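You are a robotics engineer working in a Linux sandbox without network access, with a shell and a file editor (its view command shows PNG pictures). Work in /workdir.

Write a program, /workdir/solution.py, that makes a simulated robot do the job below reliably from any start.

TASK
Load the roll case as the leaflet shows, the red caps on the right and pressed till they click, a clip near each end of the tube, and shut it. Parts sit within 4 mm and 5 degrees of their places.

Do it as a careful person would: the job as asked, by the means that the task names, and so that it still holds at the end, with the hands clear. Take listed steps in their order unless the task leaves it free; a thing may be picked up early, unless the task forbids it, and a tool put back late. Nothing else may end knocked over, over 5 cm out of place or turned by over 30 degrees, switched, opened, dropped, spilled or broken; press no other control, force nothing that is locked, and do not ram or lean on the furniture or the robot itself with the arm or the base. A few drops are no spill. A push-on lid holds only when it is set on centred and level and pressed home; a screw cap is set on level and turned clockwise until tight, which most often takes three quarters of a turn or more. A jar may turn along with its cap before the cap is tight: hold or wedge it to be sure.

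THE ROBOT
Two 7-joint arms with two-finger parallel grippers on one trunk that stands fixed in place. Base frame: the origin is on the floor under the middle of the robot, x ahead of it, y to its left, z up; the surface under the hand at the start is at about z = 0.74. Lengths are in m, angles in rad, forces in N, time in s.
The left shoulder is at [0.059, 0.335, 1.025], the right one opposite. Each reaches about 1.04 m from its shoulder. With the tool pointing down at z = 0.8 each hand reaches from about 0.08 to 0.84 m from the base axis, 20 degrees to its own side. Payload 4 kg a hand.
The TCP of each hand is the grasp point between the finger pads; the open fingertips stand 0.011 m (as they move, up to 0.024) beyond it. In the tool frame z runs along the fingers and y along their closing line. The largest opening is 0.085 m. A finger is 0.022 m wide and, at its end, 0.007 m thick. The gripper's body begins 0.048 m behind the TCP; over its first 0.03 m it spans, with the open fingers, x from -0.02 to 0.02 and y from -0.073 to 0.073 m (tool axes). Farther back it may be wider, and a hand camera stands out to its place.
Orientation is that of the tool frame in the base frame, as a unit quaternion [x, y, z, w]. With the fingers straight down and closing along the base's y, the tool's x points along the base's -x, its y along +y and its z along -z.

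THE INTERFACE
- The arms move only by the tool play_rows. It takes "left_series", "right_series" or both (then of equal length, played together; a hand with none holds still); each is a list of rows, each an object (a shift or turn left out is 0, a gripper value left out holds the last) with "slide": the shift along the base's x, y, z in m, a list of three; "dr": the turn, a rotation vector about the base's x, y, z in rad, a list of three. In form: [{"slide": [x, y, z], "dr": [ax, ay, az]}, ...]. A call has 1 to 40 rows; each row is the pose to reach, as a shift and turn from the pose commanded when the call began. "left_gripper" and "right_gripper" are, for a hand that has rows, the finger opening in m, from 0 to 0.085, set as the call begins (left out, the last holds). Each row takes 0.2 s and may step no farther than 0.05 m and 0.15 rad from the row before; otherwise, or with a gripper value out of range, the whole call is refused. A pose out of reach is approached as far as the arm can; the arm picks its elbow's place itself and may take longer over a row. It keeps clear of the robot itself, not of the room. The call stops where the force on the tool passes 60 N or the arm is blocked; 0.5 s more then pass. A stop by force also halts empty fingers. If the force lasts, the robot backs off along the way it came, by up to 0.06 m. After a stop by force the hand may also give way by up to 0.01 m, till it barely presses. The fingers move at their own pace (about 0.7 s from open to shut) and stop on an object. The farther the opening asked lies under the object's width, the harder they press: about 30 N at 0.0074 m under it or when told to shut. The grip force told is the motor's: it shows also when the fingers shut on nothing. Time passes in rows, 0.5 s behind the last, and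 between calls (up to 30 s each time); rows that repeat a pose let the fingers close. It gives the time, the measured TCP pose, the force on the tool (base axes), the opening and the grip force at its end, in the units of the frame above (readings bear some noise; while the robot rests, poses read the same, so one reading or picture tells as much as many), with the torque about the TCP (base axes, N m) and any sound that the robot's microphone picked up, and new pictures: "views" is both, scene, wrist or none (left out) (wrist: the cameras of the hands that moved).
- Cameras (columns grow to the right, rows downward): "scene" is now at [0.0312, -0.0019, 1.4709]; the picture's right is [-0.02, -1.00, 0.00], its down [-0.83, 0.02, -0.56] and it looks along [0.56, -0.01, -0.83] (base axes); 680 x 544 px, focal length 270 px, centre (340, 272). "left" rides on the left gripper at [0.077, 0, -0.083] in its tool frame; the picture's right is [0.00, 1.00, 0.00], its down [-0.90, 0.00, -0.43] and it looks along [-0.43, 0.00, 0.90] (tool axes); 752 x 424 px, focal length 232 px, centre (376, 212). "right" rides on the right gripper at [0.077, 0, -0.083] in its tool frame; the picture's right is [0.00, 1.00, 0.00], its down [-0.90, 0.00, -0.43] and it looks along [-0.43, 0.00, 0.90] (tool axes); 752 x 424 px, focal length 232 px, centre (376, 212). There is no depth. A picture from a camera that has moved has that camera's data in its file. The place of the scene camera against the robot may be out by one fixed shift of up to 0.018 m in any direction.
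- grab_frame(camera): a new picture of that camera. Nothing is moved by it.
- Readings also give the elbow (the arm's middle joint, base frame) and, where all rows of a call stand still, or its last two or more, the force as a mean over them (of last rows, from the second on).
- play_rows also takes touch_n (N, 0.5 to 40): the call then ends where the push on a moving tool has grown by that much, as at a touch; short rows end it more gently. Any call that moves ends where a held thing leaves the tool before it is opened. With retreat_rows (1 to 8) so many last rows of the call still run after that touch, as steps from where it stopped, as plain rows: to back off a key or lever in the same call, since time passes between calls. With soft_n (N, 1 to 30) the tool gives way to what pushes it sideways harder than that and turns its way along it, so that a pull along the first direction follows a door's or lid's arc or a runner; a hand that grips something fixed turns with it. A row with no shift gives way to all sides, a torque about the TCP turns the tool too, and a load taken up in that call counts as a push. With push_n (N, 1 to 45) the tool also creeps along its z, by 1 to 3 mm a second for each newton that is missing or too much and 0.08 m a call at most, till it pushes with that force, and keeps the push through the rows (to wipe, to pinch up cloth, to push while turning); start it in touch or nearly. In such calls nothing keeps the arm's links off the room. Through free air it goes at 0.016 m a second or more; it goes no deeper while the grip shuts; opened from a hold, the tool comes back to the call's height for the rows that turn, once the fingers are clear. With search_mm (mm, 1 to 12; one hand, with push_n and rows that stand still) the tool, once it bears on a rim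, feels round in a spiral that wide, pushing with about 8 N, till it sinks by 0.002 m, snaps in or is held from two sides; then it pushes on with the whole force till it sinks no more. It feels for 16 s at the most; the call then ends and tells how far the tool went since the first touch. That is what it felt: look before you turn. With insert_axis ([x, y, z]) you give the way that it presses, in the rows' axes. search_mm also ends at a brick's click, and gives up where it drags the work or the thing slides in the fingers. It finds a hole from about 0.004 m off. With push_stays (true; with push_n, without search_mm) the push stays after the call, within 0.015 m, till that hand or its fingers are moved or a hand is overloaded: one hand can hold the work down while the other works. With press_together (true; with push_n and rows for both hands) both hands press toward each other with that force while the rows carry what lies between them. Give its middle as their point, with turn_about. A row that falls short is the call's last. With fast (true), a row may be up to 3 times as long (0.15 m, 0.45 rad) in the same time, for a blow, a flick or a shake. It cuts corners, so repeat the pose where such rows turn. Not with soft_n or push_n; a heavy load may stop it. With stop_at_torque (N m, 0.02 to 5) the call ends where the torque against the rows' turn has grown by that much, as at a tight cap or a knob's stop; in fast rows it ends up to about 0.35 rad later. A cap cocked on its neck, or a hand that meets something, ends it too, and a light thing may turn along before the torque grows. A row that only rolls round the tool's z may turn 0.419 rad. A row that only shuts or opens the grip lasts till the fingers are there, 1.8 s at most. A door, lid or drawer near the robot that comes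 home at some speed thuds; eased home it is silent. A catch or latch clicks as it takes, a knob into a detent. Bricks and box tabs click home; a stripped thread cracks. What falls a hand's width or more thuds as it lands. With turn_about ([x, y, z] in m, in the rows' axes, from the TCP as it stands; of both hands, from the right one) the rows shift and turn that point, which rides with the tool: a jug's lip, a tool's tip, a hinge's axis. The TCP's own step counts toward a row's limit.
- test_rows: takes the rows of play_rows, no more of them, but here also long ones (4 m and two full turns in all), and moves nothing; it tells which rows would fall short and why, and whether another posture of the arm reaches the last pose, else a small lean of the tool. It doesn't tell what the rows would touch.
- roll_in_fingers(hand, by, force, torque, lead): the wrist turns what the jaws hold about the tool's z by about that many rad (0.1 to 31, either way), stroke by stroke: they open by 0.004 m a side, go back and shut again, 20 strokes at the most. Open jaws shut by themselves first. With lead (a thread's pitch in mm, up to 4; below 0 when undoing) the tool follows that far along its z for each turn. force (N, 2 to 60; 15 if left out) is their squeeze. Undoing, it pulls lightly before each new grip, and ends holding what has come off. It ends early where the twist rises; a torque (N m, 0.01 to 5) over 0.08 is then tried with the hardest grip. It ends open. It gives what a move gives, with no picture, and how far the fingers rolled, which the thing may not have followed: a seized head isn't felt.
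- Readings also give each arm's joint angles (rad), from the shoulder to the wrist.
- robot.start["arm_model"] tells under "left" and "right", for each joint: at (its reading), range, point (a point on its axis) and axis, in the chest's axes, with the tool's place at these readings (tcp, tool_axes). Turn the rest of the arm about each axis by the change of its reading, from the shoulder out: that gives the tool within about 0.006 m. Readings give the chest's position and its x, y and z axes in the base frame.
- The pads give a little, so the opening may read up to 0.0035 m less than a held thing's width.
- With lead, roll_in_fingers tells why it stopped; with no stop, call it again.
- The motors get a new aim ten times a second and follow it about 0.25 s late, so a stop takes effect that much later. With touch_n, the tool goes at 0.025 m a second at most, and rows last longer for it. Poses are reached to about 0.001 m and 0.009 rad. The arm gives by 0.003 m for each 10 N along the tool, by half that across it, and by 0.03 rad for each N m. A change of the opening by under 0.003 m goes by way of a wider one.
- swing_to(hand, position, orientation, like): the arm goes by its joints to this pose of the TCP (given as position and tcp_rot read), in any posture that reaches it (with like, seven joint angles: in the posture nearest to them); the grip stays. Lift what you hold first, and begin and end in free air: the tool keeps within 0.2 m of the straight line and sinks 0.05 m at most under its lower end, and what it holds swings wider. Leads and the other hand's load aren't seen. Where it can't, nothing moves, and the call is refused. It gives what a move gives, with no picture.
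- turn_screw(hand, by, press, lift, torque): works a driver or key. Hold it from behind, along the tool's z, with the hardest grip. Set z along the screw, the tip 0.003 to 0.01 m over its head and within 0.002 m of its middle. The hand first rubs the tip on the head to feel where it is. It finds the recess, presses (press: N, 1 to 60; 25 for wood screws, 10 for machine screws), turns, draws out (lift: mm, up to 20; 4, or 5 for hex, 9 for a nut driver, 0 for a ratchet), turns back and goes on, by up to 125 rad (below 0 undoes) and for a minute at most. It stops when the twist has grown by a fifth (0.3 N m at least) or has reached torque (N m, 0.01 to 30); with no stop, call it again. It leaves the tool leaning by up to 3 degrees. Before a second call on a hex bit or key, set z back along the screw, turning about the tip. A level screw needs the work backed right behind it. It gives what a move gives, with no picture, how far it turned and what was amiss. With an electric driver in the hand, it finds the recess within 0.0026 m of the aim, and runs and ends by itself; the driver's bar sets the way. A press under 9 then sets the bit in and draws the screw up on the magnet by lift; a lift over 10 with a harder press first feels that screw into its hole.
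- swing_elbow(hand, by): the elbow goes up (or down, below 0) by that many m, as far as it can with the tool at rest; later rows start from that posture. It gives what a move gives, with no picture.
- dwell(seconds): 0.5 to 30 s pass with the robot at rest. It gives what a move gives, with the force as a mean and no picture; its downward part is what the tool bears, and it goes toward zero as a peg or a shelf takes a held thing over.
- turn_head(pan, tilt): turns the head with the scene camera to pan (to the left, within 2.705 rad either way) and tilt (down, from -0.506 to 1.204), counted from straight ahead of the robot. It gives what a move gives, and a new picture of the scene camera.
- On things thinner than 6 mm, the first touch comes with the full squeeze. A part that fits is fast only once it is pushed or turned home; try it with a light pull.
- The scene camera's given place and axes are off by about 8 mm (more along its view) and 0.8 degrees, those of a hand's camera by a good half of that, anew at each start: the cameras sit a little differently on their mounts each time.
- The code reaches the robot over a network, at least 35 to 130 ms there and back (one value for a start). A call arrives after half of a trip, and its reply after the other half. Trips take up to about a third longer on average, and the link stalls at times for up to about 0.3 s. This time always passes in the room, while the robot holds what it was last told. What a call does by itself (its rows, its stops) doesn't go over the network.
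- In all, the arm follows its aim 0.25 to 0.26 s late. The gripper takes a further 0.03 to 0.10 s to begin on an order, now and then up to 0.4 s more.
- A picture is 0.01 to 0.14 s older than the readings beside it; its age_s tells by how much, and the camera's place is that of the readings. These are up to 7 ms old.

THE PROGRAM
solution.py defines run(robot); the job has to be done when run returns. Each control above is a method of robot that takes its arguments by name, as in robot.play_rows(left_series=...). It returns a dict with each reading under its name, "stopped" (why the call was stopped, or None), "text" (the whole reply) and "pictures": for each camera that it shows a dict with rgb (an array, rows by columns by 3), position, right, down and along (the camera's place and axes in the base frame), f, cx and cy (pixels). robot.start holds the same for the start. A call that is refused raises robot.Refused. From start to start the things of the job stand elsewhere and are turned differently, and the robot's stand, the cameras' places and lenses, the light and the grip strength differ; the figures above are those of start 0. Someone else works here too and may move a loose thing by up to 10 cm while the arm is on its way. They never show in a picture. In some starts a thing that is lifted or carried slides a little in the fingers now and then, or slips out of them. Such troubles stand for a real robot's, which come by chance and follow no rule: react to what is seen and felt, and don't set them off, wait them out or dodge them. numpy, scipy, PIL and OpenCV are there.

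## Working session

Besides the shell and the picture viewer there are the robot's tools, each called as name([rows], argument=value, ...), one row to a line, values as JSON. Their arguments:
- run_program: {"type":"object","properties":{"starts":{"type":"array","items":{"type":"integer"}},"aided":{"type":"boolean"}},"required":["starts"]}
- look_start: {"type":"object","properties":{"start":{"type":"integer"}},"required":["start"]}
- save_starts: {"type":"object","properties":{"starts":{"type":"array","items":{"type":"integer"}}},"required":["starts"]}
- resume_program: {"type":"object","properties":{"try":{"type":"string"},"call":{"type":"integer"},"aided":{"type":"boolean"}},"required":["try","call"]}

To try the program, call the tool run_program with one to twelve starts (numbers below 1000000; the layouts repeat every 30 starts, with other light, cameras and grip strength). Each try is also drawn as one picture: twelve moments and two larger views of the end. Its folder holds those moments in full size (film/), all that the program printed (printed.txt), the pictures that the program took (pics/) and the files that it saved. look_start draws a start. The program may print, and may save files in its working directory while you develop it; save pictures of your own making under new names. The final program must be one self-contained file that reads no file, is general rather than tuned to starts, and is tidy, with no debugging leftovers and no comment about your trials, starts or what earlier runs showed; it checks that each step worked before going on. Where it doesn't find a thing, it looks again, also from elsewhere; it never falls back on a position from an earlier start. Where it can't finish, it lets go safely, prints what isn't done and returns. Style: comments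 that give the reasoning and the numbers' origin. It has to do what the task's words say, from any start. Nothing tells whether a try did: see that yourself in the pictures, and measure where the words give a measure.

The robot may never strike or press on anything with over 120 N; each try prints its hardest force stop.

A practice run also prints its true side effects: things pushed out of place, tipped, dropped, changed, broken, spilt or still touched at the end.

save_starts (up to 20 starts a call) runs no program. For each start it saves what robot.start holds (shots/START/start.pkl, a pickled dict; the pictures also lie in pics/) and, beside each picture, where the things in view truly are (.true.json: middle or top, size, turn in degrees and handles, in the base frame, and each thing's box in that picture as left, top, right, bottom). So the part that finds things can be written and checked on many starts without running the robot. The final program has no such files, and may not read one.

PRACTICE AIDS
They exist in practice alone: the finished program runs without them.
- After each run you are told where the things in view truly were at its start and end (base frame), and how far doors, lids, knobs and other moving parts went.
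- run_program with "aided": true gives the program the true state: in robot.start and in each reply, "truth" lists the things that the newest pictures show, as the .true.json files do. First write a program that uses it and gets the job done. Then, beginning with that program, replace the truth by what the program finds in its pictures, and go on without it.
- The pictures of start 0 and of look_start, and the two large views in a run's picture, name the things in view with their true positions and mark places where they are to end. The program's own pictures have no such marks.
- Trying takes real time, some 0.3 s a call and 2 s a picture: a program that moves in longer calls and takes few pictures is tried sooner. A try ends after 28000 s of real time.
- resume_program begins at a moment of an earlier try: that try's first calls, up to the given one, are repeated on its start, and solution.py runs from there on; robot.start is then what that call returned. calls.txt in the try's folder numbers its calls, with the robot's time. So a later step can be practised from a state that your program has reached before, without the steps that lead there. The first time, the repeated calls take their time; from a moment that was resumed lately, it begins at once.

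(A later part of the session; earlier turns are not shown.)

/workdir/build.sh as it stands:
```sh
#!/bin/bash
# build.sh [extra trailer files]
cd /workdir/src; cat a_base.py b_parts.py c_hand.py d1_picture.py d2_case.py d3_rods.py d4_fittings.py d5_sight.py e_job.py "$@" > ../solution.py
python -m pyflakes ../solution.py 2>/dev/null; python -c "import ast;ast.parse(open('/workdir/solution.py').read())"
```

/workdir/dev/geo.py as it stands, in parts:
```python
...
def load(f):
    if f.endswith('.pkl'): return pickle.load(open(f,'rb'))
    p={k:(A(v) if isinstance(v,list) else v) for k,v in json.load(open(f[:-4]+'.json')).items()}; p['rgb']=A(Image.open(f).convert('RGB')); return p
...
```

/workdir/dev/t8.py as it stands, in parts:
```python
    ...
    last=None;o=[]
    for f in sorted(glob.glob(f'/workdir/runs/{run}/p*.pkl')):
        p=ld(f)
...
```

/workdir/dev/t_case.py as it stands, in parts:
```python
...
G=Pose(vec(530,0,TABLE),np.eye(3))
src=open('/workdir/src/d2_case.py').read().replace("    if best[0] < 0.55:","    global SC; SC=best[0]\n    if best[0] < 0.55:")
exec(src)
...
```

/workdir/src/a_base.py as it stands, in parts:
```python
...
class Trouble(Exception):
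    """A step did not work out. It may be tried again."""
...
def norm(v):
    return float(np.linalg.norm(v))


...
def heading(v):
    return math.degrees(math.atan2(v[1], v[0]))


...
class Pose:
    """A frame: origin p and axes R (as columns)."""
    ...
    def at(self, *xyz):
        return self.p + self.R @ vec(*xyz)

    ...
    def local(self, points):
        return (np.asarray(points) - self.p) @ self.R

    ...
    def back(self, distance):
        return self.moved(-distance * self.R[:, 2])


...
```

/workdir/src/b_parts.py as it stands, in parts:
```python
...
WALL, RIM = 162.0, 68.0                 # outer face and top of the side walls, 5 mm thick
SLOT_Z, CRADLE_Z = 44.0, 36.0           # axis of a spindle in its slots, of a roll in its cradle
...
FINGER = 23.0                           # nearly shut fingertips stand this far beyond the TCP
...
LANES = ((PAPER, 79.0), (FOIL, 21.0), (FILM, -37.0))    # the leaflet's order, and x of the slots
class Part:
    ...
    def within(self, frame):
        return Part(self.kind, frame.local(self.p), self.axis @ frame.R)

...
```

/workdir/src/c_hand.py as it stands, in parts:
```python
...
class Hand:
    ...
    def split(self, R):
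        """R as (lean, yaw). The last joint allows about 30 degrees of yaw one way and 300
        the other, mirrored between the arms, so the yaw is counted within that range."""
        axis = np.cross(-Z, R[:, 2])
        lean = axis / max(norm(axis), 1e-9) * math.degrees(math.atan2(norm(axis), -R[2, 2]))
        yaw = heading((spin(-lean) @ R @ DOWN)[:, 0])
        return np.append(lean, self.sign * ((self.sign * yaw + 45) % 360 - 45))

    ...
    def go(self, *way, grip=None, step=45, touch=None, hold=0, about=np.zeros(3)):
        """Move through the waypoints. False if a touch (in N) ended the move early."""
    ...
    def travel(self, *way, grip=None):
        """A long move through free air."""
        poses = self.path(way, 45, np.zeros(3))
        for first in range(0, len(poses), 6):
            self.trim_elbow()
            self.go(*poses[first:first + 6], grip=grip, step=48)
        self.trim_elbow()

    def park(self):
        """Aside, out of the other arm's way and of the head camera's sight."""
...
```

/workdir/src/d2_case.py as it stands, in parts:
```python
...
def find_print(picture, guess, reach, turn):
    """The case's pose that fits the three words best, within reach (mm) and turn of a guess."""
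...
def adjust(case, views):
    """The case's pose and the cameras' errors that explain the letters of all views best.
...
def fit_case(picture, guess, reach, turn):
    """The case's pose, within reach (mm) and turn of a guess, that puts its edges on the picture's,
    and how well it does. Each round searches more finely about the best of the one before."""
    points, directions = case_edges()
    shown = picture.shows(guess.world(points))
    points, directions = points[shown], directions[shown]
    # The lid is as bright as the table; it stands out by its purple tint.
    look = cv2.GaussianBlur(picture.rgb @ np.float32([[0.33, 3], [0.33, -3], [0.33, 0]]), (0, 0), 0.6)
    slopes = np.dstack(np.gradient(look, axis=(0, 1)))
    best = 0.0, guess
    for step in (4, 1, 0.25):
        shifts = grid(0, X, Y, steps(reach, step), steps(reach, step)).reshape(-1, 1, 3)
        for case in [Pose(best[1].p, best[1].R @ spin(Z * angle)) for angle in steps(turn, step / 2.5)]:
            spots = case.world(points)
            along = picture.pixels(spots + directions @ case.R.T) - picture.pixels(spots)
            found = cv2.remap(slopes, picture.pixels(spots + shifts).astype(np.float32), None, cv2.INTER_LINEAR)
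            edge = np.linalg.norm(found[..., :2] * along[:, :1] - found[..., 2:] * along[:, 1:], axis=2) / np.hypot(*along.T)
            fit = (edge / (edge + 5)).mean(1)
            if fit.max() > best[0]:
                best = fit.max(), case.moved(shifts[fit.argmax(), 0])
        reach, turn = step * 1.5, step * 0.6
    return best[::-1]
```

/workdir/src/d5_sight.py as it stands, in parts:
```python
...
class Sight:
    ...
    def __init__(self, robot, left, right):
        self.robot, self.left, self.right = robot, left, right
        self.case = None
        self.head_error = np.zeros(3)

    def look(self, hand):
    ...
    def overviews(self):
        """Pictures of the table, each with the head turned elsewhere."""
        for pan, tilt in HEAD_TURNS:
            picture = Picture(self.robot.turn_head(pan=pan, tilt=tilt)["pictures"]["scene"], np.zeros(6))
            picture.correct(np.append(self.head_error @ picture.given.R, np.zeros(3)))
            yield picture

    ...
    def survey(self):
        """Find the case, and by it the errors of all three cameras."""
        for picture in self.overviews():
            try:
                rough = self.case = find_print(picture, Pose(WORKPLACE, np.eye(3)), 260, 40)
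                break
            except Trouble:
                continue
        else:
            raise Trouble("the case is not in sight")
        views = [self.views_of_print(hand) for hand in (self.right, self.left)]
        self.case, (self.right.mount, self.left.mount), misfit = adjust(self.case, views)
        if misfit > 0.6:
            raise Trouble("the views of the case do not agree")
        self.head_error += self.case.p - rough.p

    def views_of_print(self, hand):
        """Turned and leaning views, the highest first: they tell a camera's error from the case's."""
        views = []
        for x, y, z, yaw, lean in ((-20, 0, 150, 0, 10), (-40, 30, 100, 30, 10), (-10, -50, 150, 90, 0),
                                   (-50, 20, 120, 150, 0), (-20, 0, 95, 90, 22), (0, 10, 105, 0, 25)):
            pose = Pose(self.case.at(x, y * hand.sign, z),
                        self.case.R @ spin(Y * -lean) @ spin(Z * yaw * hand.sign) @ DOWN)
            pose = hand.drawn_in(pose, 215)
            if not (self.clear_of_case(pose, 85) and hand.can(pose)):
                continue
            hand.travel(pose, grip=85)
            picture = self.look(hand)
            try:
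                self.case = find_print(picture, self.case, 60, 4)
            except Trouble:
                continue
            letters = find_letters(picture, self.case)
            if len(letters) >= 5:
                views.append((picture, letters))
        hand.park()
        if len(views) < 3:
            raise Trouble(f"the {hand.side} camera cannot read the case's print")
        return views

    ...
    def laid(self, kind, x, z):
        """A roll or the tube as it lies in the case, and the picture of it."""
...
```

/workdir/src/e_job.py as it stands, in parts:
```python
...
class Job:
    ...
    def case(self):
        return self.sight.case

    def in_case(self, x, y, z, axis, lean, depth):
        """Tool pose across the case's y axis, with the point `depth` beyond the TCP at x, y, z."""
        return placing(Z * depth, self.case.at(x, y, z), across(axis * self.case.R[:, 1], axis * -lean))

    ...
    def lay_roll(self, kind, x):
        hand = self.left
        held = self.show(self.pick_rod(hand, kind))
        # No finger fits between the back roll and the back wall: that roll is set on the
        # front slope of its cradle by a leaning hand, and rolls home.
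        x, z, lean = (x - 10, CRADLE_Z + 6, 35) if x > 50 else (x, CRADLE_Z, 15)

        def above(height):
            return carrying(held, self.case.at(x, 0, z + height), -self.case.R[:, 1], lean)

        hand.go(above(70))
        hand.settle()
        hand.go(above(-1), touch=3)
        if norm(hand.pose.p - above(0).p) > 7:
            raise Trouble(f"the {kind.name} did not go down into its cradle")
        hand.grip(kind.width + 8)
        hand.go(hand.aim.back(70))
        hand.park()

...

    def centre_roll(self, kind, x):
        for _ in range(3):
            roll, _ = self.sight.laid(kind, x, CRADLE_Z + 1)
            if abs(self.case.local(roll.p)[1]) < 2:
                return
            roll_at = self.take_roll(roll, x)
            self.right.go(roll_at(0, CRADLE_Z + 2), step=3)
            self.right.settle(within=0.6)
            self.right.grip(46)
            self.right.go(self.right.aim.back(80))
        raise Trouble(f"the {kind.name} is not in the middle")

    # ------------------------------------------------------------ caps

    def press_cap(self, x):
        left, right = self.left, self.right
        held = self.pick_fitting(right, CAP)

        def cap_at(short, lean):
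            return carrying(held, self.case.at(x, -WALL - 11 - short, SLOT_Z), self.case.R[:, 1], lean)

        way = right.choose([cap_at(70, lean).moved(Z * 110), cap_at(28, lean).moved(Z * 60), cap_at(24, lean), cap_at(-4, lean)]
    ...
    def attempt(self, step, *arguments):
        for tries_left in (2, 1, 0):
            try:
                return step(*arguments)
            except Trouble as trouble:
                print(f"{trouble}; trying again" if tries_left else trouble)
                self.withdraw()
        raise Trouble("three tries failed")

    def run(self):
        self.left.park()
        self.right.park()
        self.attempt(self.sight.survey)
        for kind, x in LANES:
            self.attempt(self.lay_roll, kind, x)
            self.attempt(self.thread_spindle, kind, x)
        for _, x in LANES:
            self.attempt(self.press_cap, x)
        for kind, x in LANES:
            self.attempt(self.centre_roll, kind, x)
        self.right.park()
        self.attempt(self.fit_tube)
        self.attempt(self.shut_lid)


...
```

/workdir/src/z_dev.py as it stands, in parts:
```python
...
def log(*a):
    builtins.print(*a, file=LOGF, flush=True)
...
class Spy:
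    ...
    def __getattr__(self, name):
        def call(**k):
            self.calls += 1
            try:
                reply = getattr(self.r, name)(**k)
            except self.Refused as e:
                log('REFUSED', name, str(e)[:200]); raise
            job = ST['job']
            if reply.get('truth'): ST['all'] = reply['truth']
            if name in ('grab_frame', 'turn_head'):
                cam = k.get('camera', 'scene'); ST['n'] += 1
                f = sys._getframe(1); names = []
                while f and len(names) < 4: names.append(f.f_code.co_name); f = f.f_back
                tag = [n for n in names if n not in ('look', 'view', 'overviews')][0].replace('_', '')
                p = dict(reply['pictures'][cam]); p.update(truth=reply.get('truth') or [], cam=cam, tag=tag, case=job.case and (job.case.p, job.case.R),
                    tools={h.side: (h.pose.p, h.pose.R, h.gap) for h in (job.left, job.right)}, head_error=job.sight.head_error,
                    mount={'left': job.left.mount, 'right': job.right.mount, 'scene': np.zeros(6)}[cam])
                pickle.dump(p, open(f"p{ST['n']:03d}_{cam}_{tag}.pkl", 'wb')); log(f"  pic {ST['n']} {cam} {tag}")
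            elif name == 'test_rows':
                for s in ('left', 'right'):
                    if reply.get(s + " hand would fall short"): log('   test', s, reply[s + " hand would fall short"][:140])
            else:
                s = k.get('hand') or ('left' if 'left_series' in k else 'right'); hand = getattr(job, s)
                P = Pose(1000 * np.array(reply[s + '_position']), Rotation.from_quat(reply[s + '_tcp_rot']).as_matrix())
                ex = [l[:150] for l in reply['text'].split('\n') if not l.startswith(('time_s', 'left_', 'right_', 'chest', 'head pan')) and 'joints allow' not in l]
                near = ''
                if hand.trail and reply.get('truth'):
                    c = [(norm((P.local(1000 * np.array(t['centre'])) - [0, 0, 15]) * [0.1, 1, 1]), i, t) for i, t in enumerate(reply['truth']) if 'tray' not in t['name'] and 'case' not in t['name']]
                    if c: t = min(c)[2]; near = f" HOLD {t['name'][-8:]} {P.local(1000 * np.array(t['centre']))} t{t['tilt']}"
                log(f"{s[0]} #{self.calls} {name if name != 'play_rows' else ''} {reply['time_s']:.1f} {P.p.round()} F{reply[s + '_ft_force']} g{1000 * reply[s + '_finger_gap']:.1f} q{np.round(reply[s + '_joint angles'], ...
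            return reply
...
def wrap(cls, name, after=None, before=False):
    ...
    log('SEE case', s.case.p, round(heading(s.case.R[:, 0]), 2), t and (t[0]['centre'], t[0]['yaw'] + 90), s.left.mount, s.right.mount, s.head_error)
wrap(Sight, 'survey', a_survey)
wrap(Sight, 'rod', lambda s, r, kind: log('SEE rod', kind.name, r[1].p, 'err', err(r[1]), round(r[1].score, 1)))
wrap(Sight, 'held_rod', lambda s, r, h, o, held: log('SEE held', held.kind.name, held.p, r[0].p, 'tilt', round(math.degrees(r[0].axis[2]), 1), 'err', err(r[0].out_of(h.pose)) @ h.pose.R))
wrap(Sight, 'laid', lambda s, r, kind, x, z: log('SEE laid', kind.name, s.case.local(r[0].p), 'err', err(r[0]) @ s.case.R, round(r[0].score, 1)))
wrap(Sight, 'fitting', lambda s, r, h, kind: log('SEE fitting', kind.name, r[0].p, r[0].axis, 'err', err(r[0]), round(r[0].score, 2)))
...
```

```bash
cd /workdir; python - <<'E'
s=open('src/d2_case.py').read()
s=s.replace("reach, turn = step * 1.5, step * 0.6","reach, turn = min(reach, step * 1.5), min(turn, step * 0.6)")
open('src/d2_case.py','w').write(s)

s=open('src/d5_sight.py').read()
s=s.replace('''        self.case = None
        self.head_error = np.zeros(3)
''','''        self.case, self.empty = None, True
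        self.head_error = np.zeros(3)
        self.watched = None                 # the case's pose as the head sees it, and how clearly
''')
s=s.replace('''        views = [self.views_of_print(hand) for hand in (self.right, self.left)]
        self.case, (self.right.mount, self.left.mount), misfit = adjust(self.case, views)
        if misfit > 0.6:
            raise Trouble("the views of the case do not agree")
        self.head_error += self.case.p - rough.p
''','''        self.watched = fit_case(next(self.overviews()), rough, 12, 3.2)
        views = [self.views_of_print(hand) for hand in (self.right, self.left)]
        self.check_case()
        self.case, (self.right.mount, self.left.mount), misfit = adjust(self.case, views)
        if misfit > 0.6:
            raise Trouble("the views of the case do not agree")
        self.head_error += self.case.p - rough.p
        self.watched = self.watched[0].moved(self.case.p - rough.p), self.watched[1]

    def case_moved(self, least):
        """How the head sees the case, if that is clearly more than `least` mm from before.
        The head's errors are the same in both sights, so the difference is good to 2 mm."""
        picture = next(self.overviews())
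        before, clearness = self.watched
        _, stayed = fit_case(picture, before, 0, 0)
        if stayed < clearness - 0.02:
            now, score = fit_case(picture, before, 112, 16)
            if score > stayed + 0.035 and max(norm(now.at(0, y, 0) - before.at(0, y, 0)) for y in (-WALL, WALL)) > least:
                return now, score
        return None

    def check_case(self):
        """An arm may hide much of the case, so only a large move counts."""
        if self.case_moved(14):
            raise Trouble("the case has been moved")

    def follow_case(self):
        """With both arms aside: find the case again if it has been moved."""
        moved = self.watched and self.case_moved(2.5)
        if moved and self.empty:
            self.survey()
        elif moved:
            before, now = self.watched[0], moved[0]
            self.case, self.watched = Pose(self.case.p + now.p - before.p, now.R @ before.R.T @ self.case.R), moved
''')
s=s.replace("self.case = find_print(picture, self.case, 60, 4)","self.case = find_print(picture, self.case, 110, 10)")
open('src/d5_sight.py','w').write(s)

s=open('src/e_job.py').read()
i,j=s.index('    def centre_roll'),s.index('    # ------------------------------------------------------------ caps')
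s=s[:i]+'''    def centre_roll(self, kind, x):
        """No finger fits round the back roll now. The fingertips ride on a roll's shoulders and drag it."""
        hand = self.right
        for drags_left in (3, 2, 1, 0):
            roll = self.sight.laid(kind, x, CRADLE_Z + 1)[0].within(self.case)
            if abs(roll.p[1]) < (1.6 if drags_left else 3.2):
                return
            if drags_left:
                pose = self.in_case(x, -35, CRADLE_Z + 1, 1, 22, FINGER + 12)
                hand.travel(pose.back(40), grip=28)
                hand.go(pose.back(8))
                hand.go(pose.back(-6), touch=3)
                hand.go(hand.aim.moved(self.case.R[:, 1] * -roll.p[1]), step=1.5)
                hand.go(hand.aim.back(40))
        raise Trouble(f"the {kind.name} is not in the middle")

'''+s[j:]
s=s.replace('''            raise Trouble(f"the {kind.name} did not go down into its cradle")
''','''            raise Trouble(f"the {kind.name} did not go down into its cradle")
        self.sight.check_case()
        self.sight.empty = False
''')
s=s.replace('''            try:
                return step(*arguments)
''','''            try:
                self.sight.follow_case()
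                return step(*arguments)
''')
s=s.replace('''        for kind, x in LANES:
            self.attempt(self.centre_roll, kind, x)
        self.right.park()
''','''        self.attempt(self.centre_rolls)
''')
s=s.replace('''    # ------------------------------------------------------------ caps
''','''    def centre_rolls(self):
        for kind, x in LANES:
            self.centre_roll(kind, x)
        self.right.park()

    # ------------------------------------------------------------ caps
''')
open('src/e_job.py','w').write(s)

s=open('src/z_dev.py').read()
s=s.replace("if n not in ('look', 'view', 'overviews')","if n not in ('look', 'view', 'overviews', 'case_moved')").replace("len(names) < 4","len(names) < 5")
s=s.replace("wrap(Sight, 'survey', a_survey)","""wrap(Sight, 'survey', a_survey)
_fit_case = fit_case
def fit_case(p, g, reach, turn):
    r = _fit_case(p, g, reach, turn); log('SEE fitcase', reach, g.local(r[0].p)[:2], round(heading((g.R.T @ r[0].R)[:, 0]), 2), round(float(r[1]), 3)); return r""")
open('src/z_dev.py','w').write(s)
E
cat > dev/resume.sh <<'E'
#!/bin/bash
# resume.sh RUN/START PICNUMBER 'python statements on job (;-separated)'
cd /workdir; python - "$@" <<'P'
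import sys,glob,pickle,numpy as np
run,n,code=sys.argv[1].replace('/','_start'),int(sys.argv[2]),sys.argv[3]
fs=[f for f in sorted(glob.glob(f'runs/{run}/p*.pkl')) if int(f.split('/')[-1][1:4])<=n]
P=[pickle.load(open(f,'rb')) for f in fs]; m={p['cam']:p['mount'].tolist() for p in P}; p=P[-1]
open('src/z_resume.py','w').write(f'''
def resumed(job):
    s = job.sight; s.case = Pose(np.array({p['case'][0].tolist()}), np.array({p['case'][1].tolist()})); s.empty = False
    job.left.mount, job.right.mount, s.head_error = np.array({m['left']}), np.array({m['right']}), np.array({p['head_error'].tolist()})
    s.watched = fit_case(next(s.overviews()), s.case, 12, 3.2)
    {code}
Job.run = resumed
''')
P
./build.sh z_dev.py z_resume.py
E
chmod +x dev/resume.sh; dev/resume.sh 026/2 59 'job.attempt(job.centre_rolls); job.attempt(job.fit_tube); job.attempt(job.shut_lid)'; sed -n 570,577p runs/026_start2/calls.txt | cut -c1-150
```

```text
570 847.7 s play_rows
571 849.7 s play_rows
572 851.6 s play_rows
573 853.3 s swing_elbow
574 854.1 s play_rows
575 855.6 s play_rows
576 855.7 s test_rows
577 858.3 s play_rows
```

resume_program(try="026_start2", call=574, aided=true)

```text
start 2: the program ran to its end; ended at 1204 s after 246 calls; force stops 0; side effects: none; picture: runs/027_start2/film.png
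truly, at the start (base frame, m): roll case middle [0.443, 0.05, 0.774], turned -92.0 degrees; clear film roll middle [0.417, 0.353, 0.762], turned -91.0 degrees; aluminium foil roll middle [0.416, 0.283, 0.762], turned -91.0 degrees; parchment roll middle [0.418, 0.423, 0.763], turned -91.0 degrees; roll spindle middle [0.443, -0.208, 0.764], turned -86.0 degrees; roll spindle middle [0.446, -0.256, 0.764], turned -86.0 degrees; roll spindle middle [0.449, -0.304, 0.764], turned -86.0 degrees; guide tube middle [0.452, -0.352, 0.764], turned -86.0 degrees; guide clip middle [0.255, 0.126, 0.759], turned -90.0 degrees; guide clip middle [0.255, 0.08, 0.759], turned -90.0 degrees; spindle cap middle [0.274, 0.033, 0.754], turned 47.0 degrees; spindle cap middle [0.238, -0.057, 0.754], turned -148.0 degrees; spindle cap middle [0.217, -0.144, 0.75], turned -145.0 degrees; roll case lid middle [0.602, 0.045, 0.917], turned to 112.0 degrees (shut 0.0, open 112.0); spindle tray middle [0.448, -0.28, 0.752], turned -86.0 degrees; roll tray middle [0.417, 0.353, 0.745], turned -91.0 degrees
truly, at the end (base frame, m): roll case middle [0.443, 0.05, 0.774], turned -92.0 degrees; clear film roll middle [0.406, 0.051, 0.776], turned -2.0 degrees; aluminium foil roll middle [0.464, 0.049, 0.776], turned -2.0 degrees; parchment roll middle [0.522, 0.047, 0.777], turned -2.0 degrees; roll spindle middle [0.522, 0.048, 0.784], turned 178.0 degrees; roll spindle middle [0.464, 0.05, 0.784], turned 178.0 degrees; roll spindle middle [0.407, 0.052, 0.784], turned 178.0 degrees; guide tube middle [0.451, -0.353, 0.764], turned -87.0 degrees; guide clip middle [0.255, 0.126, 0.759], turned -90.0 degrees; guide clip middle [0.256, 0.078, 0.759], turned -89.0 degrees; spindle cap middle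 [0.4, -0.121, 0.784], turned -2.0 degrees; spindle cap middle [0.458, -0.123, 0.784], turned 178.0 degrees; spindle cap middle [0.516, -0.125, 0.784], turned 178.0 degrees; red tea towel middle [0.308, -0.702, 0.758]; blue dish cloth middle [0.54, -0.697, 0.759]; roll tray middle [0.417, 0.353, 0.745], turned -91.0 degrees
truly, parts that move: roll case lid turns from 0 (shut) to 112 (open) degrees: 112 at the start, 112 to 112 on the way, 112 at the end
out of the left hand's reach; trying again
out of the left hand's reach; trying again
out of the left hand's reach
Traceback (most recent call last):
  File "solution.py", line 1323, in run
    _run(ST['spy'])
    ~~~~^^^^^^^^^^^
  File "solution.py", line 1236, in run
    Job(robot).run()
    ~~~~~~~~~~~~~~^^
  File "solution.py", line 1333, in resumed
    job.attempt(job.centre_rolls); job.attempt(job.fit_tube); job.attempt(job.shut_lid)
                                   ~~~~~~~~~~~^^^^^^^^^^^^^^
  File "solution.py", line 1219, in attempt
    raise Trouble("three tries failed")
<run_path>.Trouble: three tries failed
```

```bash
cd /workdir; grep -vE "^[lr] #" runs/027_start2/log.txt | cut -c1-170 | head -60; sed -n 1,40p runs/027_start2/log.txt | grep -E "^r #" | cut -c1-150 | sed 's/q\[.*\]//' | head -24
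```

```text
  pic 1 scene resumed
SEE fitcase 12 [1.4 1.6] 0.4 0.699
  pic 2 scene followcase
SEE fitcase 0 [0. 0.] -0.0 0.698
STEP centre_roll parchment roll 79.0 # 2
  pic 3 right laid
SEE laid parchment roll [78.7  0.6 37. ] err [0.2 0.5 0. ] 3.9
STEP centre_roll aluminium foil roll 21.0 # 8
  pic 4 right laid
SEE laid aluminium foil roll [20.6  0.3 37. ] err [0.1 0.5 1. ] 4.8
STEP centre_roll clear film roll -37.0 # 12
  pic 5 right laid
SEE laid clear film roll [-37.7  -0.   37. ] err [-0.2  0.5  0. ] 5.6
  pic 6 scene followcase
SEE fitcase 0 [0. 0.] -0.0 0.696
STEP fit_tube # 21
  pic 7 scene rod
  pic 8 right rodamong
  pic 9 right rodamong
SEE rod guide tube [ 452.6 -352.5  764. ] err [ 0.6 -0.5  0. ] 5.8
  pic 10 right confirm
  pic 11 scene fitting
  pic 12 left fittingnear
  pic 13 left fittingnear
SEE fitting guide clip [255.   79.4 758.2] [-0. -0. -1.] err [ 0.  -0.6 -0.8] 1.16
  pic 14 left confirm
  pic 15 left heldrod
SEE held guide tube [ 0.4 -0.  15.8] [ 1.3 -0.  15.2] tilt -0.2 err [0.7 0.4 0.1]
   test left row 8, 9, 10, 11, 12, 13, 14, 15, 16, 17, 18, 19, 20, 21, 22, 23, 24, 25, 26, 27, 28 (row 8: joint 3 at its end (1 is at the shoulder); shor
   test left row 7, 8, 9, 10, 11, 12, 13, 14, 15, 16, 17, 18, 19, 20, 21, 22, 23, 24 (row 7: the arm can't take that pose from this posture; short by 0.0
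   test left row 9, 10, 11, 12, 13, 14, 15, 16, 17, 18, 19, 20, 21, 22, 23, 24, 25, 26, 27, 28 (row 9: joint 3 at its end (1 is at the shoulder); short b
!! out of the left hand's reach; trying again
STEP withdraw # 78
  pic 16 scene followcase
SEE fitcase 0 [0. 0.] -0.0 0.696
STEP fit_tube # 95
  pic 17 scene rod
  pic 18 right rodamong
  pic 19 right rodamong
SEE rod guide tube [ 452.5 -352.8  764. ] err [ 0.5 -0.8  0. ] 5.7
  pic 20 right confirm
  pic 21 scene fitting
  pic 22 left fittingnear
  pic 23 left fittingnear
SEE fitting guide clip [255.   79.3 758.4] [-0. -0. -1.] err [-0.  -0.7 -0.6] 1.15
  pic 24 left confirm
  pic 25 left heldrod
SEE held guide tube [ 0.5  0.  15.5] [ 0.6 -0.  15.7] tilt -0.6 err [-0.7 -0.3  0.2]
   test left row 8, 9, 10, 11, 12, 13, 14, 15, 16, 17, 18, 19, 20, 21, 22, 23, 24, 25, 26, 27 (row 8: joint 3 at its end (1 is at the shoulder); short by
   test left row 7, 8, 9, 10, 11, 12, 13, 14, 15, 16, 17, 18, 19, 20, 21, 22, 23, 24 (row 7: joint 3 at its end (1 is at the shoulder); short by 0.008 m 
   test left row 9, 10, 11, 12, 13, 14, 15, 16, 17, 18, 19, 20 (row 9: joint 3 at its end (1 is at the shoulder); short by 0.006 m and 0.122 rad; another
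!! out of the left hand's reach; trying again
STEP withdraw # 151
  pic 26 scene followcase
SEE fitcase 0 [0. 0.] -0.0 0.699
STEP fit_tube # 167
  pic 27 scene rod
  pic 28 right rodamong
  pic 29 right rodamong
SEE rod guide tube [ 452.9 -354.3  764. ] err [ 0.9 -0.3  0. ] 5.6
r #3  867.8 [ 400. -599. 1068.] F[-0.1, 0.3, -0.5] g85.1 
r #5  870.5 [ 458. -352. 1013.] F[-0.3, -0.2, 0.2] g85.1 
r #6  872.3 [ 514. -102.  957.] F[-0.2, 0.4, 0.3] g85.1 
r #7  873.7 [542.  22. 911.] F[-0.8, -0.4, 0.0] g85.1 
r #9  875.5 [542.  22. 931.] F[-0.7, -0.3, -0.4] g85.1 
r #11  877.0 [511.  48. 906.] F[0.5, 0.4, 0.4] g85.1 
r #13  877.9 [511.  47. 931.] F[0.4, -1.0, 0.0] g85.1 
r #15  879.3 [453.  50. 907.] F[-0.6, 0.2, -0.2] g85.1 
r #17  881.4 [ 436. -167.  977.] F[-0.1, 1.0, -0.2] g85.1 
r #18  883.4 [ 414. -428. 1034.] F[0.1, -0.2, 0.5] g85.1 
r #19  885.8 [ 400. -600. 1070.] F[-0.1, 0.3, 0.0] g85.1 
r #20 swing_elbow 887.1 [ 400. -600. 1071.] F[0.0, 0.0, -0.4] g85.1  right hand out of reach, approached as far 
r #23  892.6 [ 400. -600. 1071.] F[-0.1, 1.2, -0.3] g85.1 
r #25  894.6 [ 434. -492. 1004.] F[0.7, -0.6, 1.5] g85.1 
r #26  896.4 [ 462. -402.  949.] F[0.7, 0.2, -0.4] g85.1 
r #28  897.5 [ 462. -402.  949.] F[0.3, 0.6, 0.2] g85.1 
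r #30  899.4 [ 482. -436.  964.] F[-0.8, -1.3, -0.9] g85.1 
r #31  901.2 [ 503. -470.  979.] F[-1.0, -0.8, -0.7] g85.1 
r #32  902.0 [ 503. -470.  979.] F[0.5, 0.5, -0.4] g85.1 
r #35  904.0 [ 451. -353.  909.] F[-0.7, 0.0, 0.6] g85.1 
```

```bash
cd /workdir; awk '/pic 11 scene/,/STEP withdraw # 78/' runs/027_start2/log.txt | cut -c1-330 | sed 's/ F\[[^]]*\]//; s/, /,/g' | grep -v "^r #" | head -40; cat dev/kin.py | head -40
```

```text
  pic 11 scene fitting
l #46  919.3 [ 400.  600. 1069.] g85.3 q[-1.4,0.7,-1.4,1.4,0.7,1.6,1.7]
l #48  921.4 [ 297.  371. 1009.] g85.3 q[-1.9,0.3,-2.0,2.1,0.3,1.2,1.0]
l #49 swing_elbow 923.1 [ 297.  372. 1009.] g85.3 q[-1.6,0.5,-2.0,2.1,0.5,1.3,0.6]
l #50  924.9 [193. 144. 950.] g85.3 q[-1.5,0.0,-2.4,2.2,0.0,0.9,-0.2]
l #51  926.4 [158.  67. 840.] g85.3 q[-1.6,-0.4,-2.6,2.3,-0.4,0.6,-0.2]
  pic 12 left fittingnear
l #53  927.5 [158.  68. 930.] g85.3 q[-1.4,-0.1,-2.4,2.2,-0.1,0.9,-0.5]
l #55  929.5 [220. 120. 930.] g85.3 q[-1.6,-0.1,-2.4,2.2,-0.1,0.9,0.6]
l #56  931.3 [282. 173. 932.] g85.3 q[-1.9,-0.1,-2.4,2.2,-0.1,0.9,1.7]
l #57  932.3 [280. 174. 851.] g85.3 q[-2.1,-0.3,-2.5,2.3,-0.3,0.6,1.9]
  pic 13 left fittingnear
SEE fitting guide clip [255.   79.4 758.2] [-0. -0. -1.] err [ 0.  -0.6 -0.8] 1.16
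l #60  934.5 [256.  79. 869.] g85.3 q[-1.7,-0.4,-2.3,2.2,-0.4,0.8,1.0]
l #61  936.1 [256.  80. 808.] g32.8 q[-1.8,-0.5,-2.5,2.2,-0.6,0.6,1.2]
l #62  937.2 [255.  78. 808.] g32.8 q[-1.8,-0.5,-2.5,2.2,-0.6,0.6,1.2]
l #63  938.2 [255.  80. 808.] g32.8 q[-1.8,-0.5,-2.5,2.2,-0.6,0.6,1.2]
  pic 14 left confirm
l #65  940.2 [256.  80. 779.] g32.8 q[-1.9,-0.6,-2.6,2.3,-0.7,0.5,1.3]
l #66  941.3 [255.  80. 779.] g21.2 q[-1.9,-0.6,-2.6,2.3,-0.7,0.5,1.3]
l #67  942.3 [254.  80. 871.] g21.2 q[-1.7,-0.4,-2.3,2.2,-0.4,0.7,1.0] HOLD ide clip [ 0.3  0.6 19.9] t0
l #68  943.4 [255.  80. 932.] g21.2 q[-1.5,-0.3,-2.2,2.1,-0.3,0.9,0.9] HOLD ide clip [ 0.5  0.4 19.3] t0
l #71  947.1 [275.  57. 964.] g21.2 q[-1.3,-0.2,-2.2,2.0,0.0,0.8,0.9] HOLD ide clip [-0.2  0.  20.5] t13
l #72  949.0 [ 298.   30. 1003.] g21.2 q[-1.2,-0.2,-2.3,2.0,0.4,0.8,1.0] HOLD ide clip [ 0.1  0.2 20. ] t29
l #73  950.9 [ 321.    3. 1041.] g21.2 q[-1.1,-0.2,-2.3,2.0,0.8,0.8,1.2] HOLD ide clip [ 0.1 -0.2 20.2] t45
l #74  952.3 [ 376.   -7. 1016.] g21.2 q[-1.2,-0.4,-2.3,2.1,0.9,0.6,1.3] HOLD ide clip [-0.5 -0.2 20.1] t50
  pic 15 left heldrod
SEE held guide tube [ 0.4 -0.  15.8] [ 1.3 -0.  15.2] tilt -0.2 err [0.7 0.4 0.1]
   test left row 8,9,10,11,12,13,14,15,16,17,18,19,20,21,22,23,24,25,26,27,28 (row 8: joint 3 at its end (1 is at the shoulder); shor
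   test left row 7,8,9,10,11,12,13,14,15,16,17,18,19,20,21,22,23,24 (row 7: the arm can't take that pose from this posture; short by 0.0
   test left row 9,10,11,12,13,14,15,16,17,18,19,20,21,22,23,24,25,26,27,28 (row 9: joint 3 at its end (1 is at the shoulder); short b
!! out of the left hand's reach; trying again
STEP withdraw # 78
import numpy as np,pickle,math
from scipy.spatial.transform import Rotation as Rot
A=np.array
DOWN=np.diag([-1.,1,-1])
def rv(w):
    t=math.sqrt(w[0]**2+w[1]**2+w[2]**2)
    if t<1e-12: return np.eye(3)
    x,y,z=w[0]/t,w[1]/t,w[2]/t;K=A([[0,-z,y],[z,0,-x],[-y,x,0]]);return np.eye(3)+math.sin(t)*K+(1-math.cos(t))*K@K
def rot(ax,deg):
    ax={'x':[1,0,0],'y':[0,1,0],'z':[0,0,1]}[ax] if isinstance(ax,str) else ax
    ax=A(ax,float); return rv(ax/np.linalg.norm(ax)*math.radians(deg))
class Kin:
    def __init__(s,start,h):
        m=start['arm_model'][h]; c=A(start['chest position'])
        s.at=A(m['at']);s.rng=A(m['range']);s.pt=A(m['point'])+c;s.ax=A(m['axis']);s.ax/=np.linalg.norm(s.ax,axis=1)[:,None];s.tcp=A(m['tcp'])+c;s.R=A(m['tool_axes']).T
    def fk(s,q):
        R=np.eye(3);t=np.zeros(3);P=[];X=[]
        for i in range(7):
            p=R@s.pt[i]+t;a=R@s.ax[i];P.append(p);X.append(a)
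            Q=rv(a*(q[i]-s.at[i]));R=Q@R;t=Q@(t-p)+p
        return R@s.tcp+t,R@s.R,A(P),A(X)
    def ik(s,p,R,q,it=60):
        q=A(q,float)
        for k in range(it):
            x,Q,P,X=s.fk(q)
            e=np.r_[p-x,0.3*Rot.from_matrix(R@Q.T).as_rotvec()]
            if np.linalg.norm(e)<2e-4: break
            J=np.r_[np.cross(X,x-P).T,0.3*X.T]
            d=J.T@np.linalg.solve(J@J.T+1e-4*np.eye(6),e)
            q=np.clip(q+d/max(1,abs(d).max()/0.3),s.rng[:,0],s.rng[:,1])
        return q,np.linalg.norm(e)
if __name__=='__main__':
    st=pickle.load(open('shots/0/start.pkl','rb'))
    k=Kin(st,'right')
    for q,p in (([0.086, 0.944, -1.082, 1.176, 0.806, 1.443, 2.093],[0.5486,-0.0365,0.9314]),([-0.192, 1.318, -0.991, 0.541, 0.948, 1.511, 2.887],[0.7604,-0.3325,0.8129]),([-0.737, 0.857, -1.129, 2.089, 1.03, 0.922, 2.142],[0.4206,-0.3319,0.8096])):
        print((k.fk(q)[0]-p)*1000)
    print(np.linalg.norm(np.diff(np.r_[k.pt,[k.tcp]],axis=0),axis=1))
    for h in('left','right'):
        k=Kin(st,h);x,R,P,X=k.fk(np.zeros(7));print(h,x.round(3),R.round(2),X.round(2))
```

View /workdir/runs/027_start2/film.png

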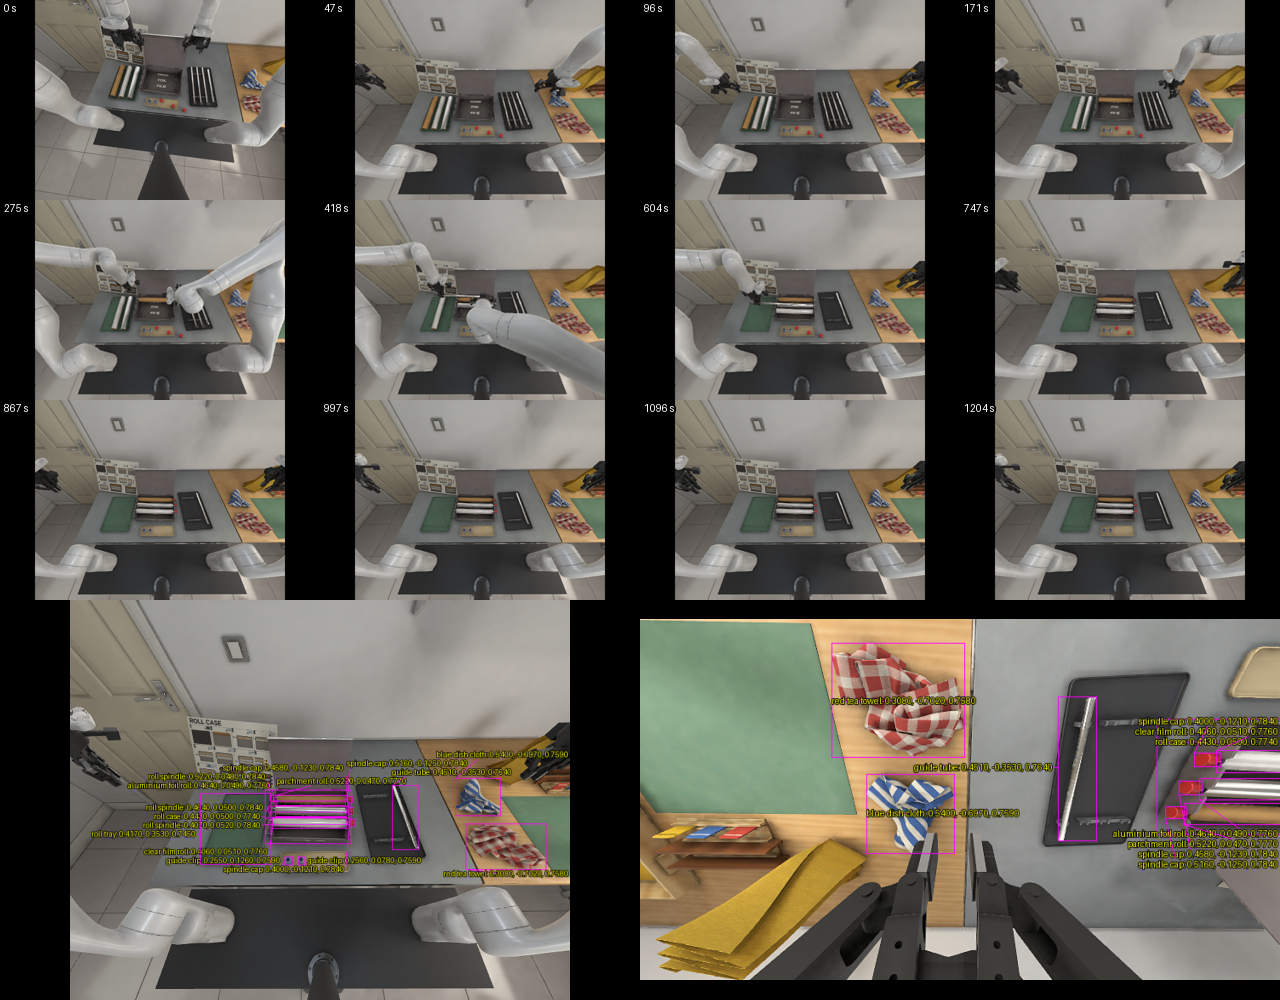

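```bash
cd /workdir; grep -A60 "STEP fit_tube" runs/023_start2/log.txt 2>/dev/null | head -0; grep -n "STEP\|step" runs/023_start2/log.txt | head -5; tail -75 runs/023_start2/log.txt | cut -c1-150 | sed 's/q\[[^]]*\]//; s/, /,/g' | grep -v "^  pic" | head -70
```

```text
grep: runs/023_start2/log.txt: No such file or directory
tail: cannot open 'runs/023_start2/log.txt' for reading: No such file or directory
```

```bash
cd /workdir; ls runs/023_start2 | grep -v pkl; tail -70 runs/023_start2/printed.txt | cut -c1-150 | sed 's/q\[[^]]*\]//; s/, /,/g' | grep -v "^  pic" | head -70
```

```text
calls.txt
film.png
printed.txt
solution.py
l 710.6 [333.  54. 925.] e[ 0.2 -0.1 -0.1] F[-0.1,0.1,0.1] g33.7 el0.95 s87 
l 711.7 [336. 144. 925.] e[ 0.1  0.7 -0. ] F[-0.5,0.2,0.6] g33.7 el0.99 s80 
l 713.5 [362. 334. 988.] e[-0.6  0.2  0.9] F[-0.2,-0.1,0.2] g33.7 el1.28 s56 
l 715.3 [ 395.  562. 1058.] e[1.2 0.1 0.3] F[-0.4,1.0,0.0] g33.7 el1.38 s41 
l 716.9 [ 400.  600. 1070.] e[ 2.  -0.5 -0.7] F[0.0,0.7,-0.1] g33.7 el1.38 s39 
r 718.7 [ 327. -120.  940.] e[ 0.3 -0.9 -0.1] F[0.5,0.4,-0.7] g13.4 el1.41 s26  HOLD ide tube [-0.7  0.3 15. 
   ELBOW right 26 44 head pan,tilt: [0.117,1.192] [ 0.1 -0.4  0.1]
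r 722.0 [ 325. -165.  940.] e[ 0.6 -0.2  0.3] F[0.7,0.0,-0.7] g13.4 el1.41 s30  HOLD ide tube [-1.1 -0.4 15.5
   ELBOW right 30 45 head pan,tilt: [0.117,1.192] [-0.1 -0.3 -0.2]
r 725.3 [ 324. -210.  940.] e[-0.6 -0.9 -0.1] F[-0.2,-0.8,-0.8] g13.4 el1.41 s30  HOLD ide tube [-1.  -0.3 15
   ELBOW right 30 45 head pan,tilt: [0.117,1.192] [-0.5 -0.4 -0. ]
r 728.3 [ 323. -247.  940.] e[ 0.2 -0.4  0.2] F[-0.3,-0.6,-0.1] g13.4 el1.40 s33  HOLD ide tube [-0.9 -0.2 15
l 730.5 [ 400.  600. 1070.] e[ 1.8 -0.4  0.4] F[0.4,-0.8,0.1] g85.2 el1.38 s39 
FIT guide clip [255.  80. 759.]
l 732.6 [338. 365. 970.] e[-0.1  0.9 -0.5] F[-0.6,-0.4,-0.4] g85.2 el1.43 s20 
   ELBOW left 20 43 head pan,tilt: [0.117,1.192] [ 0.4  1.  -0.4]
l 736.2 [275. 130. 869.] e[ 1.2 -0.2 -1. ] F[0.6,0.4,0.5] g85.2 el1.38 s33 
l 738.1 [275.  50. 869.] e[ 1.7  0.3 -0.6] F[-0.7,0.5,0.3] g85.2 el1.36 s36 
l 740.6 [255.  80. 869.] e[1.6 0.2 0.6] F[0.5,0.3,0.5] g85.2 el1.39 s28 
   ELBOW left 28 43 head pan,tilt: [0.117,1.192] [ 1.7  0.2 -0.2]
l 743.2 [255.  80. 809.] e[ 1.1  0.  -0.9] F[1.0,0.7,0.5] g32.4 el1.32 s43 
l 744.2 [255.  80. 809.] e[-0.2  0.1  0.2] F[0.5,-0.5,-0.1] g32.4 el1.33 s42 
l 746.3 [255.  80. 779.] e[-0.2  0.4  0.2] F[0.0,-0.2,-0.2] g32.4 el1.31 s41 
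l 747.5 [255.  80. 779.] e[-0.1  0.4  0.2] F[0.0,0.6,1.0] g21.8 el1.31 s41  HOLD ide clip [ 0.3 -0.1 20.2] t0
l 748.5 [255.  80. 869.] e[-0.1  0.3  1.3] F[1.0,0.7,-0.6] g21.8 el1.35 s43  HOLD ide clip [ 0.2 -0.1 20.3] t0
r 750.0 [328. -78. 940.] e[1.2 0.3 1.5] F[0.7,0.4,-1.1] g13.4 el1.40 s29  HOLD ide tube [-1.3 -0.2 14.9] t90
   ELBOW right 29 41 head pan,tilt: [0.117,1.192] [ 1.  -0.6  1.3]
l 753.3 [250.  93. 948.] e[-0.4 -0.5  1.6] F[-0.2,-0.2,0.0] g21.8 el1.42 s29  HOLD ide clip [ 0.3  0.3 19.7] 
   ELBOW left 29 47 head pan,tilt: [0.117,1.192] [-0.3 -0.8  1.5]
l 756.3 [245. 106. 927.] e[-0.2 -0.2  1. ] F[0.6,0.2,0.3] g21.8 el1.40 s32  HOLD ide clip [ 0.3 -0.1 20.3] t35
   INHAND guide tube [-1.5  0.  15.4] [-0.8 -0.  14.7] [ 1.     0.    -0.002]
l 758.7 [309. 312. 988.] e[-0.  -1.   0.4] F[-0.4,-2.0,0.2] g21.8 el1.22 s108  HOLD ide clip [ 0.5 -0.  19.9] 
   ELBOW left 108 46 head pan,tilt: [0.117,1.192] [-0.  -0.9  0.2]
l 763.2 [ 387.  559. 1058.] e[-1.2  0.1  0.4] F[0.2,0.3,-0.4] g21.8 el1.30 s74  HOLD ide clip [-0.4 -0.1 19.7]
   ELBOW left 74 48 head pan,tilt: [0.117,1.192] [-0.5 -0.   1. ]
l 765.5 [ 400.  600. 1070.] e[0.1 0.2 1.7] F[-0.6,-1.1,-0.4] g21.8 el1.36 s51  HOLD ide clip [-0.   0.1 20.7] 
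l 767.4 [ 375.  433. 1028.] e[-0.  -0.8  1.8] F[0.3,0.7,0.5] g21.8 el1.31 s59  HOLD ide clip [ 0.4  0.3 20.2] 
l 769.3 [349. 266. 987.] e[-1.  -0.9  0.7] F[-0.1,0.5,-0.1] g21.8 el1.17 s70  HOLD ide clip [ 0.5 -0.  19.9] 
l 770.9 [335. 118. 926.] e[-0.5 -0.4  0.7] F[-0.1,0.1,-0.3] g21.8 el0.97 s84  HOLD ide clip [-0.1 -0.1 20.2] 
l 771.9 [335. 118. 926.] e[ 0.2  0.1 -0.3] F[-0.4,-0.8,0.1] g21.8 el0.97 s83  HOLD ide clip [-0.1 -0.4 19.7] 
   INHAND guide clip [ 0.3 -0.  20.2] [-0.1 -0.4 19.7]
l 773.5 [335. 101. 926.] e[-0.4  0.3  0.2] F[-1.0,-0.4,0.1] g21.8 el0.96 s85  HOLD ide clip [ 0.4 -0.5 19.9] 
l 774.9 [333.  55. 926.] e[-0.2  0.4 -0.2] F[-0.3,-0.2,1.0] g21.8 el0.94 s89  HOLD ide clip [ 0.6 -0.6 20.1] 
l 775.9 [333.  55. 926.] e[-0.2  0.7 -0.2] F[-0.1,0.2,-1.2] g33.9 el0.94 s88 
l 777.1 [336. 145. 926.] e[-0.3  0.5 -0.2] F[-0.3,-0.2,-0.4] g33.9 el0.98 s82 
   test left [244. 105. 927.] row 6,7,8,9,10,11,12,13,14,15,16,17,18 (row 6: joint 4 at its end (1 is at the shoulder); short by 0.004 m a
   test left [229. 112. 916.] row 6,7,8,9,10,11,12,13,14,15,16 (row 6: joint 4 at its end (1 is at the shoulder); short by 0.011 m and 0.157
   test left [235. 106. 915.] row 7,8,9,10,11,12,13,14 (row 7: joint 4 at its end (1 is at the shoulder); short by 0.009 m and 0.122 rad; anoth
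   test left [218. 112. 907.] row 6,7,8,9,10,11,12,13,14,15 (row 6: joint 4 at its end (1 is at the shoulder); short by 0.011 m and 0.122 rad
   test left [223. 106. 905.] row 8,9 (row 8: joint 4 at its end (1 is at the shoulder); short by 0.006 m and 0.052 rad; another posture of the arm r
   test left [205. 113. 900.] row 6,7,8,9,10,11 (row 6: joint 4 at its end (1 is at the shoulder); short by 0.005 m and 0.052 rad; another postur
Traceback (most recent call last):
  File "solution.py",line 728,in run
    Job(robot).run()
    ~~~~~~~~~~~~~~^^
  File "solution.py",line 723,in run
    self.fit_tube()
    ~~~~~~~~~~~~~^^
  File "solution.py",line 673,in fit_tube
    tube = self.sight.held_rod(right,left,tube)
  File "solution.py",line 396,in held_rod
    observer.travel(*observer.choose(ways))
                     ~~~~~~~~~~~~~~~^^^^^^
  File "solution.py",line 256,in choose
    raise Trouble(f"out of the {self.side} hand's reach")
<run_path>.Trouble: out of the left hand's reach
```

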